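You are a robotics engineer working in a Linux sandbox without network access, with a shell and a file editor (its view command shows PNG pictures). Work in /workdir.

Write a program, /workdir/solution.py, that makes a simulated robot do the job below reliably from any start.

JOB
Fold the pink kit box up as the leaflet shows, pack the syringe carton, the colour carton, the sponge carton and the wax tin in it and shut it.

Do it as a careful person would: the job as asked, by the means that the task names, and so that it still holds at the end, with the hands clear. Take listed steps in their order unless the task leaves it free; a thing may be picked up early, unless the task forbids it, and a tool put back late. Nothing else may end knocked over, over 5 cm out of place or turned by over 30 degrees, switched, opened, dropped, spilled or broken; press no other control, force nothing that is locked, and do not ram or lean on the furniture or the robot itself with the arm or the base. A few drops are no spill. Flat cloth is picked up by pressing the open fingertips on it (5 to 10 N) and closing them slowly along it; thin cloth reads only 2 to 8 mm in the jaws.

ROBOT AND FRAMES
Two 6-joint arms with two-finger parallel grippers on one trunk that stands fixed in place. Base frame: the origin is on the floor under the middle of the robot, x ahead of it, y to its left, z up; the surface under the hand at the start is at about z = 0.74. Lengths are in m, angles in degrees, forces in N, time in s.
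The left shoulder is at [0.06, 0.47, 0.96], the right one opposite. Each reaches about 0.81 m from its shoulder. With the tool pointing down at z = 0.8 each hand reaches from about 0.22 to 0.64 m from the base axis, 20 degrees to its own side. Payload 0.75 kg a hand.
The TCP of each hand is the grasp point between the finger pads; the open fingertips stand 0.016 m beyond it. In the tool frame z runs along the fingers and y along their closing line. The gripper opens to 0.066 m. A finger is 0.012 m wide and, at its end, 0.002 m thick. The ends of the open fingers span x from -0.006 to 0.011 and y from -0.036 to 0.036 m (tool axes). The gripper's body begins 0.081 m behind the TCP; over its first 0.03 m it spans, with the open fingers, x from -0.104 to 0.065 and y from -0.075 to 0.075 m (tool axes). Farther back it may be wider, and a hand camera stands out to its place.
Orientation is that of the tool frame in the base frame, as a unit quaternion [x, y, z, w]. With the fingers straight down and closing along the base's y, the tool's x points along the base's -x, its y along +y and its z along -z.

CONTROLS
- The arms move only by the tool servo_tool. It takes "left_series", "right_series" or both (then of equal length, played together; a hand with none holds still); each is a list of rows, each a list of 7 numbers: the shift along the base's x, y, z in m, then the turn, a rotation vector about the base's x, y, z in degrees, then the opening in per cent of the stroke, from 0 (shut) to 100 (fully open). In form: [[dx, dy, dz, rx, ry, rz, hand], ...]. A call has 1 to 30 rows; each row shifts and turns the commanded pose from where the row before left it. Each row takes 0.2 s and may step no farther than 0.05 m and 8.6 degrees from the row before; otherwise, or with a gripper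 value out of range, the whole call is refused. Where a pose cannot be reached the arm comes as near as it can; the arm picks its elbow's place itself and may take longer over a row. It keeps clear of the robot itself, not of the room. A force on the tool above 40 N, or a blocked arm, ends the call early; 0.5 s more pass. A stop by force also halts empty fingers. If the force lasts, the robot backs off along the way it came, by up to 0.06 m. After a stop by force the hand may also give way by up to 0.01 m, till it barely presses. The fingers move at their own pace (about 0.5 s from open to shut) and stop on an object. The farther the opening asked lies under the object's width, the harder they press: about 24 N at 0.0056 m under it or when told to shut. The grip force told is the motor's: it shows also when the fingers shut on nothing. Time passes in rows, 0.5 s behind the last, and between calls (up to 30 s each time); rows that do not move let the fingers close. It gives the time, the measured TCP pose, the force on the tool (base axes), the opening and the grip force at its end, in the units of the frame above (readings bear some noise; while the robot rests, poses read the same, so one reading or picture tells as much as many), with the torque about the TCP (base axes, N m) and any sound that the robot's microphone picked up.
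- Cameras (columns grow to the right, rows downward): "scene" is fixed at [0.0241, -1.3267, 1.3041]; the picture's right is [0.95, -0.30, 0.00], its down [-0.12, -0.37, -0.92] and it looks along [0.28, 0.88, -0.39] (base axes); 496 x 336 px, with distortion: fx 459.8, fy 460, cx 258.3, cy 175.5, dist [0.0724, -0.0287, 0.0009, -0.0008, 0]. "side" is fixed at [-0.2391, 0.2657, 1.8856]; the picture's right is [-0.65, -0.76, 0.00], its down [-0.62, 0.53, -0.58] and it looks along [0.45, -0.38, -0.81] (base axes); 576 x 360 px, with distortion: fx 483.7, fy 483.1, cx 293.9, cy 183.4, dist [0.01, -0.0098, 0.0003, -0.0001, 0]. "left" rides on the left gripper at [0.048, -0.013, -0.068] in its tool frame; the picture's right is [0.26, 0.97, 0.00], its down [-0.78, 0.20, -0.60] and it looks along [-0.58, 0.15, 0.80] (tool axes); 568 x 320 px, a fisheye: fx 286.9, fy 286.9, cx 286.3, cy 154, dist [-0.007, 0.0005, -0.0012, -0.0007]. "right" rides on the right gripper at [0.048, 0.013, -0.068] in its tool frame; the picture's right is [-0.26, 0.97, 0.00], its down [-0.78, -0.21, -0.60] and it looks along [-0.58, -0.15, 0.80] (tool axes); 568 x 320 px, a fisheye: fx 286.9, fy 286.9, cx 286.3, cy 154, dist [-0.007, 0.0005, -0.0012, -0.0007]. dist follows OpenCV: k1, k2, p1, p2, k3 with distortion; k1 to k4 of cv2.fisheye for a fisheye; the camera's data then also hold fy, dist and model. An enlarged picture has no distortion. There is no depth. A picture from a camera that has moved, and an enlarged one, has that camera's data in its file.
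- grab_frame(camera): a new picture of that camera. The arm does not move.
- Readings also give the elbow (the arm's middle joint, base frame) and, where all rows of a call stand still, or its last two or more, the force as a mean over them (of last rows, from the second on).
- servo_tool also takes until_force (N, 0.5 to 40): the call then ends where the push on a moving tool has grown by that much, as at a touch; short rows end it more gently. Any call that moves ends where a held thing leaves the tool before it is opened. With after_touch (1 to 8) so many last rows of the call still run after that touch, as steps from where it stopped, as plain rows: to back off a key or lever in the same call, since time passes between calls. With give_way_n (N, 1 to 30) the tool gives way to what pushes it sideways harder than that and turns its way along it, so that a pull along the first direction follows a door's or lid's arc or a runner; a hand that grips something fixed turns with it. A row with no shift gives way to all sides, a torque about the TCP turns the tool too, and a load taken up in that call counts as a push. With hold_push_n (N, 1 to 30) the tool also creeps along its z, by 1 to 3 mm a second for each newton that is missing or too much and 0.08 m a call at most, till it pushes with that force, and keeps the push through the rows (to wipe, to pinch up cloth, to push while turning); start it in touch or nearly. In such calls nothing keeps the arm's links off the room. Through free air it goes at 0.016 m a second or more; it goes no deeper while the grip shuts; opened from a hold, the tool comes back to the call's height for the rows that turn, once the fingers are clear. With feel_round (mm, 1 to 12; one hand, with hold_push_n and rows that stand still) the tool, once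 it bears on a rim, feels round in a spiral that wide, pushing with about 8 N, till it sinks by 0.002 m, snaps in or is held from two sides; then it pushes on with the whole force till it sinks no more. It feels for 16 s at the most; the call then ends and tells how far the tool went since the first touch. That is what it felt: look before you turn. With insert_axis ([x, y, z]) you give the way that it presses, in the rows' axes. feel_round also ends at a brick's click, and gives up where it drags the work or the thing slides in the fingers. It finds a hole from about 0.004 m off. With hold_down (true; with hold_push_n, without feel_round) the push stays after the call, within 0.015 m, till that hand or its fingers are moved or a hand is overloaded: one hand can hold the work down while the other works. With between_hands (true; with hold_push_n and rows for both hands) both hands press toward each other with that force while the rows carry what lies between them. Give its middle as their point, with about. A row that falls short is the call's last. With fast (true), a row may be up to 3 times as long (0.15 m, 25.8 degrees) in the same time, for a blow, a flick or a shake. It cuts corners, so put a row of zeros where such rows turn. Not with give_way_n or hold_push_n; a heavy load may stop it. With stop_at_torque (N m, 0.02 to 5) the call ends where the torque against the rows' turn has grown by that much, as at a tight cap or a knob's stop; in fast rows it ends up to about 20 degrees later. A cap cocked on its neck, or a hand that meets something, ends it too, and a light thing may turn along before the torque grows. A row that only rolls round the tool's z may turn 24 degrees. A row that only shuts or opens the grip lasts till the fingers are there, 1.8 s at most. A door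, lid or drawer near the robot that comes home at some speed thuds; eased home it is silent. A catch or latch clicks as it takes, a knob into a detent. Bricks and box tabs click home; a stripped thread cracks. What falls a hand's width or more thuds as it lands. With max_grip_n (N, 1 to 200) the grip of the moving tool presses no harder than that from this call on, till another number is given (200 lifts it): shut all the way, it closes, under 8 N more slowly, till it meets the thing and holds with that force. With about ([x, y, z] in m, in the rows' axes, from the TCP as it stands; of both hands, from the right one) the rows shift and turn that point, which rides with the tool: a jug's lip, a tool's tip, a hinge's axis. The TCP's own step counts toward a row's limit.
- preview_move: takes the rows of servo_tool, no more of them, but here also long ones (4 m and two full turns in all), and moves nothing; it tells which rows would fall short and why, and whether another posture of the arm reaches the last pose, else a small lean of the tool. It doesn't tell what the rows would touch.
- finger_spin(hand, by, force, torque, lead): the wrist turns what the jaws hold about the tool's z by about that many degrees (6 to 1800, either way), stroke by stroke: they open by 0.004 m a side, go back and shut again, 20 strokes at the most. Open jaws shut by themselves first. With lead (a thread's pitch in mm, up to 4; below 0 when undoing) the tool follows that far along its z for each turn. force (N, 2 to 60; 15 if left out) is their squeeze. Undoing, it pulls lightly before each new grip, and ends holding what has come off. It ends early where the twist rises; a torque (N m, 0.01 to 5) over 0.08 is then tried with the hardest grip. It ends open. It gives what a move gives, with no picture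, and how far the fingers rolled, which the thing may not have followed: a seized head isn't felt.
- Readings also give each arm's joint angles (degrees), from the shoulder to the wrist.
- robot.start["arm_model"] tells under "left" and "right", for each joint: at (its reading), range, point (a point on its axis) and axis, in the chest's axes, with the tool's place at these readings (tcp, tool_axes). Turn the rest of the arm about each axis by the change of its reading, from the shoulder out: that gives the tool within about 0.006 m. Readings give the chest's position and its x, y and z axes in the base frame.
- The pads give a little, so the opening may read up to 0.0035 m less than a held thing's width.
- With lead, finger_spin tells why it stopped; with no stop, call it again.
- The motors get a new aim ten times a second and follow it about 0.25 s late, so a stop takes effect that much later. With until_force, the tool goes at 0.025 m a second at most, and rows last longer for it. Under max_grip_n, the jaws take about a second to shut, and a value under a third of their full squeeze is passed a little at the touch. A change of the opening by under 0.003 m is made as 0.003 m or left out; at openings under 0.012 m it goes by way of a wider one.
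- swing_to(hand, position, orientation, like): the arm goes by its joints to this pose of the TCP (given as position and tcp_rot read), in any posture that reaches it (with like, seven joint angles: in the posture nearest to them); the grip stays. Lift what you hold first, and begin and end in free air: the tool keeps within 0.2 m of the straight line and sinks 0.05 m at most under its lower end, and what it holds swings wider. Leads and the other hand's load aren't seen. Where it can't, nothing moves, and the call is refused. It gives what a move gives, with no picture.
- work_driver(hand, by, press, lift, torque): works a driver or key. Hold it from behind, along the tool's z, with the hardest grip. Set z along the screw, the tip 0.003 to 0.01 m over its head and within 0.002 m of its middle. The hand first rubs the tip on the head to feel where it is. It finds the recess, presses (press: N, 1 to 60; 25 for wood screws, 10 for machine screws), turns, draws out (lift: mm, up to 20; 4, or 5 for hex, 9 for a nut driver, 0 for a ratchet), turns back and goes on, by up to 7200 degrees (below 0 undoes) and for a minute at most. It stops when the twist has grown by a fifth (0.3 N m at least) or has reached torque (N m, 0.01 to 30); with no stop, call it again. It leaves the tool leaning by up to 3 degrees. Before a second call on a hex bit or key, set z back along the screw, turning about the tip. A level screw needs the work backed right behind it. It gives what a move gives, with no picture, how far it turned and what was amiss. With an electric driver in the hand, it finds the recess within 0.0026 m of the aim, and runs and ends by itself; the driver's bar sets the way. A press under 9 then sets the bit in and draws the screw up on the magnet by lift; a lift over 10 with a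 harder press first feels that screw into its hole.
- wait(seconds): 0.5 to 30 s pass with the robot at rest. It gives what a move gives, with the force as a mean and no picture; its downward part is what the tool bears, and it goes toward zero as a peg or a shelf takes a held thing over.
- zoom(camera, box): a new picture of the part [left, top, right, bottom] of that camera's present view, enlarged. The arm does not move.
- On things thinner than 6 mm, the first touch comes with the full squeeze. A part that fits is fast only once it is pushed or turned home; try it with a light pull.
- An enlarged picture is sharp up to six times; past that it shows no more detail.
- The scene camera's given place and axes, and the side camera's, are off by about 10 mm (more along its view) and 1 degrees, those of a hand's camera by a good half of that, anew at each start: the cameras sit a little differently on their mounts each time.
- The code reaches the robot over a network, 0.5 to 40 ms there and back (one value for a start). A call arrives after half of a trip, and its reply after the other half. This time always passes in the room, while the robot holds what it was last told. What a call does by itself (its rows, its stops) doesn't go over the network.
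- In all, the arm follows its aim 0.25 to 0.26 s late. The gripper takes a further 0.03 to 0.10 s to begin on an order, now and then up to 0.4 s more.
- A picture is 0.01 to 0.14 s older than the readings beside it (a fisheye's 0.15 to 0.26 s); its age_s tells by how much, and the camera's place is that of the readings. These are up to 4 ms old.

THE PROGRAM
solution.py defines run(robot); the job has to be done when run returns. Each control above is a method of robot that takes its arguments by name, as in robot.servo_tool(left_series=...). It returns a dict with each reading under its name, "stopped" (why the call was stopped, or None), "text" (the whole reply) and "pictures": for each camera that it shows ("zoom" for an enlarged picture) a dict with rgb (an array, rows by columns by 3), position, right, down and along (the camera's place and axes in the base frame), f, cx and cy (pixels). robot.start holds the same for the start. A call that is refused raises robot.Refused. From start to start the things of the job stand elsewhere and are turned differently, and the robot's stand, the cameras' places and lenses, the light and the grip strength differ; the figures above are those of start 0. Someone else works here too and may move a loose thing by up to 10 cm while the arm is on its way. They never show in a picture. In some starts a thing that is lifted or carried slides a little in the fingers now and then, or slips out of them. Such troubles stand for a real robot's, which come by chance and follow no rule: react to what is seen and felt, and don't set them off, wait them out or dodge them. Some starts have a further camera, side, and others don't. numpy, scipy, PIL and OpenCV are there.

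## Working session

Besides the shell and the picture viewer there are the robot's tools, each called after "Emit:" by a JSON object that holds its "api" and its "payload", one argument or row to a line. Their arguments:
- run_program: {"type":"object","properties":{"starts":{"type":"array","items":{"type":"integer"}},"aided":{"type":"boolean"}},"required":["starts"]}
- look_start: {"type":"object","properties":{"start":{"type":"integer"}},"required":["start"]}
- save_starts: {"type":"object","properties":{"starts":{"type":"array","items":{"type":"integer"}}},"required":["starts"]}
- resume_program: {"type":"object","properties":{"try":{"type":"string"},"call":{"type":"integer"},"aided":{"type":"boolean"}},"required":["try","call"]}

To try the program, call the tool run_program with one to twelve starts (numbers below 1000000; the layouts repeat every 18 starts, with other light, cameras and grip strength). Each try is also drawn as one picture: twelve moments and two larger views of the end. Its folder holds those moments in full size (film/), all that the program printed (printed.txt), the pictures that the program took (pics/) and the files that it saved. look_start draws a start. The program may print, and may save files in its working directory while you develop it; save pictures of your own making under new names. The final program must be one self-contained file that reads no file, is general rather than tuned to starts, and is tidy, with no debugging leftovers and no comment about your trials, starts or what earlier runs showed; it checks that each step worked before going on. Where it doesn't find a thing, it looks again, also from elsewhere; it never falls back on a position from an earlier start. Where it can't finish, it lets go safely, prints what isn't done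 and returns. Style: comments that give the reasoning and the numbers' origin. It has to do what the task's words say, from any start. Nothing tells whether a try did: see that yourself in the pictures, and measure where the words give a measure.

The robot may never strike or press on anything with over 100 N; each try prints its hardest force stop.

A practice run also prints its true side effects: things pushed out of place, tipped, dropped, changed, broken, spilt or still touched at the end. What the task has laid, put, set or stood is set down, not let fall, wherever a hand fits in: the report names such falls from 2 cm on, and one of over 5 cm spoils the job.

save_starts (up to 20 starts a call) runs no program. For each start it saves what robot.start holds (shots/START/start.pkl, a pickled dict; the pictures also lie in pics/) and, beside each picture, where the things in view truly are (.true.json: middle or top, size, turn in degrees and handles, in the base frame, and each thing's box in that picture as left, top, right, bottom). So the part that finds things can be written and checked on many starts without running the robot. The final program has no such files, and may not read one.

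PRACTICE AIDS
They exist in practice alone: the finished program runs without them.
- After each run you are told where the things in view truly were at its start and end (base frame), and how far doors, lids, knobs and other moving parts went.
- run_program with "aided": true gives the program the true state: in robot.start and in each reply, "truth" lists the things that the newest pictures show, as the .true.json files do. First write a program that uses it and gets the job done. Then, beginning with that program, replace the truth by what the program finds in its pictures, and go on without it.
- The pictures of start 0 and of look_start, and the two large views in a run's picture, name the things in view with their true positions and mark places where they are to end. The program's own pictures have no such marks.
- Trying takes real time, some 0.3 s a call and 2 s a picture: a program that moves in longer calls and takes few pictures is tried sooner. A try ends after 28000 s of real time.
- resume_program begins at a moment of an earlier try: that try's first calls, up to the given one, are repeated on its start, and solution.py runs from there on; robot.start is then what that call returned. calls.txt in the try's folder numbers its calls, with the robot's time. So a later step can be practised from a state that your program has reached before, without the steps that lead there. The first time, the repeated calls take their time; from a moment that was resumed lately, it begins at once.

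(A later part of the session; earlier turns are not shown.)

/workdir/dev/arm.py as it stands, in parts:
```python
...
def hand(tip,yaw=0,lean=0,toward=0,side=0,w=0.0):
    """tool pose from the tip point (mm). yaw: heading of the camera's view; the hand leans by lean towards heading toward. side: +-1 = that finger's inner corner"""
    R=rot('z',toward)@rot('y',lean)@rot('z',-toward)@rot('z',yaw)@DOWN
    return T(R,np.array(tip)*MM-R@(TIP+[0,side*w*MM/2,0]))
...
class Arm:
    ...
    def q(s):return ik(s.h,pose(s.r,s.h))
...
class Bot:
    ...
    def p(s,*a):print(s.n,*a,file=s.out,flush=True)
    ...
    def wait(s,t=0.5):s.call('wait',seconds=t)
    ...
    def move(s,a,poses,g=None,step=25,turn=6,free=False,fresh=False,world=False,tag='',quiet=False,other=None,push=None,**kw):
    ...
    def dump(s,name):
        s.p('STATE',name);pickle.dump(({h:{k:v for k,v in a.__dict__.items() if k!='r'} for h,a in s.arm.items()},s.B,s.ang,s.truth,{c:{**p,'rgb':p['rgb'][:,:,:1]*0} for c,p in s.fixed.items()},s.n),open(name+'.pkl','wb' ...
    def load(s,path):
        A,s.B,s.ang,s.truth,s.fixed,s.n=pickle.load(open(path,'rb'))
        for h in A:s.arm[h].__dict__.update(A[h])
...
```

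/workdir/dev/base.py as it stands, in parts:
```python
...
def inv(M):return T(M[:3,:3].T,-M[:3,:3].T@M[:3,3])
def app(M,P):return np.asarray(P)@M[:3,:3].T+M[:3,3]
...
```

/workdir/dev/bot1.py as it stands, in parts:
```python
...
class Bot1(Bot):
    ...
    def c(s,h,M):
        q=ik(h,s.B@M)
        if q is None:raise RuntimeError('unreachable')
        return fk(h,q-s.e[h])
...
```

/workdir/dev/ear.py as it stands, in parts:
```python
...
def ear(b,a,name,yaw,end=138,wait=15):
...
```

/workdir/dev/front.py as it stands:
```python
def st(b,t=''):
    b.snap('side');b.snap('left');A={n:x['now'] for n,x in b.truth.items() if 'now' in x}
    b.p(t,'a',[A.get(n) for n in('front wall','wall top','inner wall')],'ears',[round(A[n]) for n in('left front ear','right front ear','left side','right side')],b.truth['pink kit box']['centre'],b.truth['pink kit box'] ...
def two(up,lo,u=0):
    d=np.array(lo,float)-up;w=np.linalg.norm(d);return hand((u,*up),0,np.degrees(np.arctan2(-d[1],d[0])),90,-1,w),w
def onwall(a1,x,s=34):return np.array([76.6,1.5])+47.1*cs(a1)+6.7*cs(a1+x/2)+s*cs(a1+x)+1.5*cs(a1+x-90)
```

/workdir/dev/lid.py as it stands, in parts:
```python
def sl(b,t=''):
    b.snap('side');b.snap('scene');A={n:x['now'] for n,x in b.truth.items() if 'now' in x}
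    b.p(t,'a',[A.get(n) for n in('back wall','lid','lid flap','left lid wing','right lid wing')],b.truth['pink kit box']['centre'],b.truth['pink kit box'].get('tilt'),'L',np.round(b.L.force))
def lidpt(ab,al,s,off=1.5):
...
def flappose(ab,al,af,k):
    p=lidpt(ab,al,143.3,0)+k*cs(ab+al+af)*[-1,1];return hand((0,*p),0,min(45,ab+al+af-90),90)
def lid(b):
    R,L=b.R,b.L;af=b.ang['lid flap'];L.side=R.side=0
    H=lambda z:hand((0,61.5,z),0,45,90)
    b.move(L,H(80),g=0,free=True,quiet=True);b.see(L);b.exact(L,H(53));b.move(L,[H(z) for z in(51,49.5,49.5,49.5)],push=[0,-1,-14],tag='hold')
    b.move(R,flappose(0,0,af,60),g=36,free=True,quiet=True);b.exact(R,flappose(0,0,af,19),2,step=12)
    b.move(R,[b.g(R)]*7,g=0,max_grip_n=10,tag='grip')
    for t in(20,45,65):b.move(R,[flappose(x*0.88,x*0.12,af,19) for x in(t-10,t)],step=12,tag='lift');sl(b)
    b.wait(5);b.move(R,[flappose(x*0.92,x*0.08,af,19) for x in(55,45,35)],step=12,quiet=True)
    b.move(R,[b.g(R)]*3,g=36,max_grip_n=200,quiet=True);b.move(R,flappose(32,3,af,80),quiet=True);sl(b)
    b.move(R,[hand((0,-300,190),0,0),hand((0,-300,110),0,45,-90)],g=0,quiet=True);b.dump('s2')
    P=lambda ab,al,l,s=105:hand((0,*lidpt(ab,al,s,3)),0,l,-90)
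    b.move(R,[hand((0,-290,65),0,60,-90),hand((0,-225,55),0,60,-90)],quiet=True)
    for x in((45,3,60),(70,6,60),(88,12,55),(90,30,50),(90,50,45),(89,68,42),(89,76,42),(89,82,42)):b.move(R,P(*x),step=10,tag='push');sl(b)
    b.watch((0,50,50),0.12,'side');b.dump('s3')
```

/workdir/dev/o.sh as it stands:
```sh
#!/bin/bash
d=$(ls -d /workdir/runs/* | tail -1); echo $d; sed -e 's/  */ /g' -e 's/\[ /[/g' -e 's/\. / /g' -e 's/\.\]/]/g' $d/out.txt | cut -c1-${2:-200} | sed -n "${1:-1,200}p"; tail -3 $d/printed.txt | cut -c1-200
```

```bash
cd /workdir/dev; ./o.sh 1,140 250 | grep -v -e ' exact ' -e ' open ' -e ' level ' -e ' grip th' -e ' held ' | sed -E 's/ (fw|iw|lbe|lfe|ls|rbe|rfe|rs|wt)=[-0-9.]*//g' | cut -c1-140
```

```text
/workdir/runs/044_start4
622 compass left lid wing 0.0 d 22.0 to [27 56 45]
626 see r 53 tip [93.2 -200.4 8.9] d [0.1 5.7 -6.2]
633 press th 0.1 [394 -42 742] needle [-21.8 2.1] pen [43.6 -1.2] F [3 3 20] sh 0.60 w 65.5 G 0.0 
639 top th 21.1 [388 -42 742] needle [-15.6 3.6] pen [24.3 24 ] F [4 0 13] sh 0.37 w 44.8 G 0.0 
648 llw=20.3 rlw=94.3 [0.392, -0.04, 0.742] 179.0 t0
648 compass left lid wing 20.3 d 25.0 to [45 10 158]
652 see r 51 tip [101.7 -196.9 20.8] d [5.7 11.1 -15.2]
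660 press th 20.3 [392 -40 742] needle [-24.3 2.4] pen [41.2 1.5] F [3 1 12] sh 1.00 w 65.5 G 0.0 
662 29/50/71 th 72.4 [391 -41 742] needle [-20.8 3.7] pen [21.2 27.8] F [1 1 14] sh 1.07 w 48.5 G 0.0 
664 45/10/158 th 94.6 [390 -41 742] needle [-18 6.5] pen [10.2 32 ] F [-1 -2 3] sh 0.66 w 38.1 G 0.1 stopped in row 7 (ri
673 llw=51.5 rlw=94.3 [0.389, -0.04, 0.742] 179.0 t0
673 compass left lid wing 51.5 d 38.5 to [45 13 164]
677 see r 55 tip [92.2 -179 22.8] d [11.7 23.9 -31.9]
687 press th 51.5 [389 -40 742] needle [-38.9 2.5] pen [26.6 1.7] F [4 1 12] sh 1.01 w 65.5 G 0.0 
689 28/49/94 th 97.5 [388 -41 742] needle [-36.8 4.1] pen [3.9 26.7] F [-2 -1 17] sh 1.13 w 46.6 G 0.0 
691 45/13/164 th 166.1 [386 -42 742] needle [-36.2 6 ] pen [-30 12.4] F [7 3 16] sh -0.20 w 8.9 G 0.0 
700 llw=98.5 rlw=94.3 [0.383, -0.043, 0.742] 178.0 t0
702 compass lid flap 0.1 d 23.5 to [27 56 47]
706 see r 71 tip [2.1 -276.1 25.3] d [4 2 -1.1]
711 press th 0.1 [383 -43 742] needle [-20.3 2.1] pen [44.7 -0.6] F [-3 4 16] sh 0.06 w 65.1 G 0.1 
717 top th 44.8 [384 -43 742] needle [-19.3 4 ] pen [28.7 28.7] F [5 -2 24] sh 0.78 w 54.0 G 9.6 
726 llw=98.5 lf=22.0 rlw=94.3 [0.384, -0.041, 0.742] 178.0 t0
726 compass lid flap 22.0 d 27.0 to [45 10 161]
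730 see r 69 tip [0.9 -272.7 36.1] d [5.1 1.4 -0.2]
740 press th 22.0 [384 -41 742] needle [-27.6 1.9] pen [38.3 0.6] F [1 2 11] sh 1.04 w 65.9 G 0.1 
742 30/48/78 th 75.5 [384 -41 742] needle [-23.6 4.3] pen [16.5 27.3] F [4 -0 14] sh 0.83 w 46.2 G 2.0 
744 45/10/161 th 154.9 [384 -41 742] needle [-21.2 5.4] pen [-15.8 11 ] F [6 -1 16] sh -0.38 w 7.8 G 7.4 
753 llw=98.5 lf=90.9 rlw=94.3 [0.385, -0.034, 0.741] 178.0 t0
753 compass lid flap 90.9 d 41.5 to [45 14 163]
757 see r 65 tip [3.1 -255.8 73 ] d [4.8 2.1 3.6]
765 press th 90.9 [385 -34 742] needle [-43.4 3.8] pen [18 25.5] F [2 3 12] sh 0.97 w 65.1 G 0.1 
767 29/48/100 th 102.7 [384 -37 742] needle [-39.9 4.2] pen [1 26.6] F [4 -2 18] sh 0.87 w 46.6 G 0.0 
769 45/14/163 th 165.6 [384 -37 742] needle [-40.2 5.2] pen [-32.4 13 ] F [6 -0 14] sh 0.28 w 11.1 G 0.1 
778 llw=98.5 lf=98.8 rlw=94.3 [0.386, -0.032, 0.741] 177.0 t0
778 STATE s1
782 see l 92 tip [-6.3 57.3 74.5] d [-3.3 -3.2 0.4]
791 hold l tip [-1.8 63.5 44.7] err [-1.8 2 -4.8] F [-1 -0 14] w 0.0 G 20.7 
796 grip r tip [0.1 -264.9 19.2] err [0.1 -0.9 -1.1] F [-0 1 0] w 8.9 G 0.1 
797 lift r tip [1.4 -248 79.2] err [1.4 -1.1 -2.2] F [-2 -1 0] w 2.6 G 10.0 
799 a [-0.0, 8.3, 98.7, 98.5, 94.3] [0.386, -0.032, 0.743] 1 L [-1 1 14]
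800 lift r tip [4.3 -203 141.5] err [4.3 -4.2 -2.5] F [-2 -4 -1] w 2.6 G 9.9 
802 a [-0.0, 26.5, 88.9, 98.5, 94.3] [0.386, -0.033, 0.743] 1 L [-2 1 12]
803 lift r tip [5.6 -147.5 172.1] err [5.6 -3.2 -4.1] F [-3 -5 -0] w 2.6 G 10.6 
805 a [-0.0, 52.8, 63.0, 98.5, 94.3] [0.386, -0.033, 0.743] 1 L [-0 2 14]
811 a [-0.0, 23.5, 92.1, 98.5, 94.3] [0.386, -0.032, 0.741] 0 L [-1 -0 12]
812 STATE s2
814 push r tip [2.5 -180 111.9] err [2.5 2.3 1.1] F [-0 -0 -2] w 0.0 G 23.2 
816 a [-0.0, 41.2, 92.1, 98.5, 94.3] [0.386, -0.032, 0.743] 1 L [-0 1 13]
817 push r tip [2.9 -121.7 146.4] err [2.9 -0.7 -0.5] F [-1 -2 -2] w 0.0 G 23.7 
819 a [-0.0, 67.4, 92.1, 98.5, 94.3] [0.386, -0.032, 0.743] 1 L [-1 0 13]
820 push r tip [6.1 -66.8 148.8] err [6.1 -3.9 -3.6] F [-2 -5 2] w 0.0 G 23.2 
822 a [-0.0, 86.0, 92.1, 98.4, 94.3] [0.386, -0.032, 0.743] 1 L [-0 1 15]
823 push r tip [9.9 -32.4 138.4] err [9.9 -5.7 -2.5] F [0 -3 2] w 0.0 G 23.2 
825 a [-0.0, 85.9, 92.1, 108.0, 105.1] [0.386, -0.032, 0.742] 0 L [0 -0 14]
826 push r tip [6.3 -2.3 112.9] err [6.3 -4.2 -5.4] F [-1 -4 1] w 0.0 G 23.2 
828 a [-0.0, 102.6, 92.1, 112.7, 108.7] [0.386, -0.032, 0.742] 0 L [-0 -0 12]
829 push r tip [5.9 13.8 85.6] err [5.9 -4.2 -6.6] F [-1 -3 -0] w 0.0 G 22.8 
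831 a [-0.0, 116.4, 92.1, 110.2, 104.2] [0.386, -0.032, 0.741] 0 L [-0 1 13]
832 push r tip [5.8 19.5 74.4] err [5.8 -3.7 -4.2] F [-2 -4 4] w 0.0 G 23.7 
834 a [-0.0, 120.7, 92.1, 107.0, 106.9] [0.386, -0.032, 0.741] 0 L [0 0 12]
835 push r tip [6 23.7 68 ] err [6 -2.1 0.1] F [-5 -7 9] w 0.0 G 23.3 
837 a [-0.0, 121.0, 92.1, 117.1, 116.8] [0.386, -0.032, 0.741] 0 L [-0 1 12]
838 watch llw=117.2 l=121.0 lf=92.1 rlw=117.0 [0.386, -0.032, 0.741] 178.0 t0
838 STATE s3
```

```bash
cd /workdir/dev
python3 - <<'E'
s=open('lid.py').read()
s=s.replace("""    b.p(t,'a',[A.get(n) for n in('back wall','lid','lid flap','left lid wing','right lid wing')]""","""    q=app(inv(b.B),np.array(b.truth['lid']['pivot']))*1000;c=app(inv(b.B),np.array(b.truth['pink kit box']['centre']))*1000;A['back wall']=round(np.degrees(np.arctan2(q[2]-1.5,-q[1]+c[1]-76.6)))
    b.p(t,'a',[A.get(n) for n in('back wall','lid','lid flap','left lid wing','right lid wing','left back ear','right back ear')]""")
s=s.replace("""    b.move(R,flappose(0,0,af,60),g=36""","""    b.move(R,hand((0,-180,140),-90,20,-90),g=40,free=True,quiet=True)
    for n in('right back ear','left back ear'):ear(b,R,n,-90,152)
    b.move(R,hand((0,-200,140),0,0),free=True,quiet=True);b.dump('s1')
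    lid2(b)
def lid2(b):
    R,L=b.R,b.L;af=b.ang['lid flap'];L.side=R.side=0
    b.move(R,flappose(0,0,af,60),g=36""")
s=s.replace("for t in(20,45,65):b.move(R,[flappose(x*0.88,x*0.12,af,19) for x in(t-10,t)]","for t in(20,50):b.move(R,[flappose(x*0.88,x*0.12,af,19) for x in(t-15,t-7,t)]")
s=s.replace("for x in(55,45,35)]","for x in(40,30)]").replace("flappose(32,3,af,80)","flappose(28,2,af,80)")
s=s.replace("hand((0,-290,65),0,60,-90),hand((0,-225,55),0,60,-90)]","hand((0,-300,45),0,55,-90),hand((0,-240,45),0,58,-90)]")
s=s.replace("for x in((45,3,60),(70,6,60),(88,12,55),(90,30,50),(90,50,45),(89,68,42),(89,76,42),(89,82,42)):b.move(R,P(*x),step=10,tag='push');sl(b)",
"""for x in((40,5,62,105),(60,8,65,70),(78,8,60,35),(96,8,50,15),(92,18,50,60),(90,30,50),(90,50,45),(89,68,42),(89,76,42),(89,82,42)):
        b.move(R,P(*x),step=10,tag='push')
        if x[0]==96:b.wait(20)
        sl(b)""")
open('lid.py','w').write(s)
E
cat > e33.py <<'E'
def main(b):
    b.load('/workdir/runs/044_start4/s1.pkl');b.move(b.R,hand((0,-200,140),0,0),free=True,quiet=True);lid(b)
E
./mk.sh base.py vis.py arm.py comp.py ear.py front.py lid.py e33.py
```

```text
(no output)
```

Emit:
{"api": "resume_program", "payload": {
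  "try": "044_start4",
  "call": 778,
  "aided": true
}}

```text
start 4: the program ran to its end; ended at 1231 s after 104 calls; force stops 0; side effects: none; picture: runs/045_start4/film.png
truly, at the start (base frame, m): pink kit box middle [0.4, -0.085, 0.741], turned 175.0 degrees; syringe carton middle [0.437, 0.173, 0.749], turned -162.0 degrees; pink kit box inside top [0.4, -0.087, 0.743], turned 175.0 degrees; colour carton middle [0.324, 0.275, 0.749], turned -94.0 degrees; sponge carton middle [0.541, 0.097, 0.749], turned -90.0 degrees; wax tin middle [0.625, 0.196, 0.749], turned 97.0 degrees; pink kit box right side middle [0.285, -0.075, 0.741], turned to 0.0 degrees (shut 90.0, open 0.0); pink kit box right back ear middle [0.277, -0.174, 0.741], turned to 0.0 degrees (shut 90.0, open 0.0); pink kit box back wall middle [0.391, -0.185, 0.741], turned to -0.0 degrees (shut 90.0, open 0.0); pink kit box front wall middle [0.409, 0.014, 0.741], turned to -0.0 degrees (shut 90.0, open 0.0); pink kit box right front ear middle [0.295, 0.027, 0.741], turned to -0.0 degrees (shut 90.0, open 0.0); pink kit box wall top middle [0.412, 0.041, 0.741], turned to -0.0 degrees (shut 90.0, open 0.0); pink kit box left side middle [0.515, -0.096, 0.741], turned to 0.0 degrees (shut 90.0, open 0.0); pink kit box inner wall middle [0.414, 0.068, 0.741], turned to 0.0 degrees (shut 90.0, open 0.0); pink kit box right lid wing middle [0.278, -0.274, 0.741], turned to 0.0 degrees (shut 90.0, open 0.0); pink kit box lid middle [0.383, -0.28, 0.741], turned to 0.0 degrees (shut 90.0, open 0.0)
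truly, at the end (base frame, m): pink kit box middle [0.395, 0.053, 0.741], turned 180.0 degrees; syringe carton middle [0.437, 0.173, 0.749], turned -162.0 degrees; pink kit box inside top [0.395, 0.051, 0.743], turned 180.0 degrees; colour carton middle [0.324, 0.275, 0.749], turned -94.0 degrees; sponge carton middle [0.541, 0.097, 0.749], turned -90.0 degrees; wax tin middle [0.625, 0.196, 0.749], turned 97.0 degrees; pink kit box back wall middle [0.395, -0.047, 0.744], turned to 5.8 degrees (shut 90.0, open 0.0); pink kit box inner wall middle [0.396, 0.123, 0.766], turned to 94.7 degrees (shut 90.0, open 0.0); pink kit box left back ear middle [0.46, -0.024, 0.765], turned to 82.4 degrees (shut 90.0, open 0.0); pink kit box wall top middle [0.396, 0.126, 0.789], turned to 84.3 degrees (shut 90.0, open 0.0); pink kit box right side middle [0.304, 0.054, 0.765], turned to 89.0 degrees (shut 90.0, open 0.0); pink kit box right back ear middle [0.329, -0.024, 0.765], turned to 80.7 degrees (shut 90.0, open 0.0); pink kit box front wall middle [0.396, 0.13, 0.765], turned to 89.4 degrees (shut 90.0, open 0.0); pink kit box right front ear middle [0.333, 0.127, 0.766], turned to 89.6 degrees (shut 90.0, open 0.0); pink kit box left side middle [0.487, 0.052, 0.765], turned to 89.0 degrees (shut 90.0, open 0.0); pink kit box left front ear middle [0.459, 0.126, 0.766], turned to 89.6 degrees (shut 90.0, open 0.0)
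truly, parts that move: pink kit box right side turns from 90 (shut) to 0 (open) degrees: 0 at the start, 0 to 89 on the way, 89 at the end; pink kit box right back ear turns from 90 (shut) to 0 (open) degrees: 0 at the start, 0 to 135.8 on the way, 80.7 at the end; pink kit box back wall turns from 90 (shut) to 0 (open) degrees: -0 at the start, -0 to 5.8 on the way, 5.8 at the end; pink kit box front wall turns from 90 (shut) to 0 (open) degrees: -0 at the start, -0 to 90.1 on the way, 89.4 at the end; pink kit box right front ear turns from 90 (shut) to 0 (open) degrees: -0 at the start, -0 to 89.7 on the way, 89.6 at the end; pink kit box wall top turns from 90 (shut) to 0 (open) degrees: -0 at the start, -0 to 84.6 on the way, 84.3 at the end; pink kit box left side turns from 90 (shut) to 0 (open) degrees: 0 at the start, 0 to 89 on the way, 89 at the end; pink kit box inner wall turns from 90 (shut) to 0 (open) degrees: 0 at the start, 0 to 94.7 on the way, 94.7 at the end
```

```bash
cd /workdir/dev; ./o.sh 1,140 250 | grep -v -e ' exact ' -e ' see ' | sed -E 's/ (fw|iw|lfe|ls|rfe|rs|wt|llw|rlw|lf)=[-0-9.]*//g' | cut -c1-130
```

```text
/workdir/runs/045_start4
793 hold l tip [-0.4 62.9 44.6] err [-0.4 1.4 -4.9] F [-0 1 12] w 0.0 G 20.7 
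802 swept r tip [-45.9 -97.5 15 ] err [1.4 -0 3.1] F [2 2 -2] w 25.9 G 0.2 
804 lbe=80.9 rbe=79.5 [0.386, -0.032, 0.741] 177.0 t0
805 swept r tip [-53.4 -42.1 10.2] err [3.2 -0.8 1.9] F [1 1 -0] w 25.9 G 0.2 
807 lbe=80.9 rbe=135.2 [0.386, -0.03, 0.741] 177.0 t0
812 lbe=80.9 rbe=80.9 [0.386, -0.03, 0.741] 177.0 t0
819 swept r tip [45.4 -97.2 12.2] err [-1.9 0.2 0.3] F [1 0 0] w 25.9 G 0.1 
821 lbe=80.9 rbe=80.9 [0.386, -0.03, 0.741] 177.0 t0
822 swept r tip [56.1 -43.1 9.6] err [-0.5 -1.8 1.3] F [-5 -5 7] w 26.3 G 0.6 
824 lbe=138.1 rbe=80.8 [0.391, -0.025, 0.741] 179.0 t0
829 lbe=82.6 rbe=80.8 [0.391, -0.025, 0.742] 179.0 t0
831 STATE s1
836 grip r tip [-0.5 -266 18.5] err [-0.5 -2 -1.7] F [0 -1 0] w 8.1 G 0.0 
837 lift r tip [0.4 -249.7 79.9] err [0.4 -2.8 -1.5] F [-2 -4 0] w 2.2 G 10.1 
839 a [13, 9.8, 98.1, 98.4, 94.2, 82.6, 80.8] [0.391, -0.025, 0.742] 1 L [-1 0 11]
840 lift r tip [3.3 -189.4 151.8] err [3.3 -3.1 -2 ] F [-2 -5 1] w 2.2 G 10.7 
842 a [23, 32.2, 81.4, 98.4, 94.2, 82.6, 80.8] [0.392, -0.023, 0.741] 0 L [1 -1 12]
848 a [6, 11.8, 93.4, 98.4, 94.2, 82.6, 80.8] [0.392, -0.024, 0.741] 0 L [0 0 12]
849 STATE s2
851 push r tip [1.4 -185.8 106.3] err [1.4 3.2 2.5] F [0 -1 -1] w 0.0 G 21.7 
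853 a [5, 12.3, 93.4, 98.4, 94.2, 82.6, 80.7] [0.393, 0.026, 0.741] 0 L [-0 -1 1]
854 push r tip [0.8 -126.5 103.6] err [0.8 2.6 -2.4] F [-1 -1 1] w 0.0 G 21.7 
856 a [5, 12.3, 93.4, 98.4, 94.2, 82.6, 80.7] [0.393, 0.026, 0.741] 0 L [2 0 1]
857 push r tip [1.6 -91.1 80.4] err [1.6 0.7 -1.8] F [-2 -0 1] w 0.0 G 21.5 
859 a [5, 12.3, 94.4, 98.4, 94.2, 82.6, 80.7] [0.394, 0.03, 0.742] 0 L [0 -0 -1]
860 push r tip [-0.3 -71.6 59.8] err [-0.3 -0.6 -3.7] F [-2 -2 2] w 0.0 G 21.2 
863 a [4, 12.3, 97.1, 98.4, 94.2, 82.6, 80.7] [0.395, 0.053, 0.743] 1 L [-0 1 1]
864 push r tip [0.9 -56.8 103.4] err [0.9 0.4 -2.5] F [-0 0 -1] w 0.0 G 21.6 
866 a [6, 12.3, 97.1, 98.4, 94.2, 82.4, 80.7] [0.395, 0.053, 0.741] 0 L [0 1 1]
867 push r tip [2.9 -27 136.6] err [2.9 -0.3 -4.3] F [0 -0 -1] w 0.0 G 21.2 
869 a [6, 12.3, 97.1, 98.4, 94.2, 82.4, 80.7] [0.395, 0.053, 0.741] 0 L [-1 0 0]
870 push r tip [0.3 0.7 110.9] err [0.3 -1.2 -7.3] F [-2 -2 0] w 0.0 G 21.3 
872 a [6, 12.3, 97.1, 98.4, 94.2, 82.4, 80.7] [0.395, 0.053, 0.741] 0 L [0 1 1]
873 push r tip [0.7 17.1 84.7] err [0.7 -0.9 -7.6] F [-1 -1 0] w 0.0 G 20.8 
875 a [6, 12.3, 97.1, 98.4, 94.2, 82.4, 80.7] [0.395, 0.053, 0.741] 0 L [0 -0 -0]
876 push r tip [0.4 21.9 71 ] err [0.4 -1.3 -7.6] F [-2 -2 1] w 0.0 G 21.4 
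878 a [6, 12.3, 97.1, 98.4, 94.2, 82.4, 80.7] [0.395, 0.053, 0.741] 0 L [0 0 1]
879 push r tip [1.9 24.3 60.8] err [1.9 -1.5 -7 ] F [-2 -2 2] w 0.0 G 21.1 
881 a [6, 12.3, 97.1, 98.4, 94.2, 82.4, 80.7] [0.395, 0.053, 0.741] 0 L [-1 -1 0]
882 watch bw=5.8 lbe=82.4 l=12.3 rbe=80.7 [0.395, 0.053, 0.741] 180.0 t0
882 STATE s3
```

```bash
cd /workdir; ls dev runs | head -120
```

```text
dev:
arm.py
base.py
bot0.py
bot1.py
comp.py
e1.py
e10.py
e11.py
e12.py
e13.py
e14.py
e15.py
e16.py
e17.py
e18.py
e19.py
e2.py
e20.py
e21.py
e22.py
e23.py
e24.py
e25.py
e26.py
e27.py
e28.py
e29.py
e3.py
e30.py
e31.py
e32.py
e33.py
e4.py
e5.py
e6.py
e7.py
e8.py
e9.py
ear.py
fork.py
front.py
geo0.py
groups.pkl
lid.py
mk.sh
mont.py
o.sh
plot.py
show.py
t1.py
t10.py
t2.py
t3.py
t4.py
t5.py
t6.py
t7.py
t8.py
t9.py
truepose.npy
vis.py

runs:
002_start2
003_start4
004_start8
005_start4
006_start4
007_start4
008_start4
009_start4
010_start4
011_start4
012_start4
013_start4
014_start4
015_start4
016_start4
017_start4
018_start4
019_start4
020_start4
021_start4
022_start4
023_start4
024_start4
025_start4
026_start4
027_start4
028_start4
029_start4
030_start4
031_start4
032_start4
033_start4
034_start4
035_start4
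036_start4
037_start4
038_start4
039_start4
040_start4
041_start4
042_start4
043_start4
044_start4
045_start4
```

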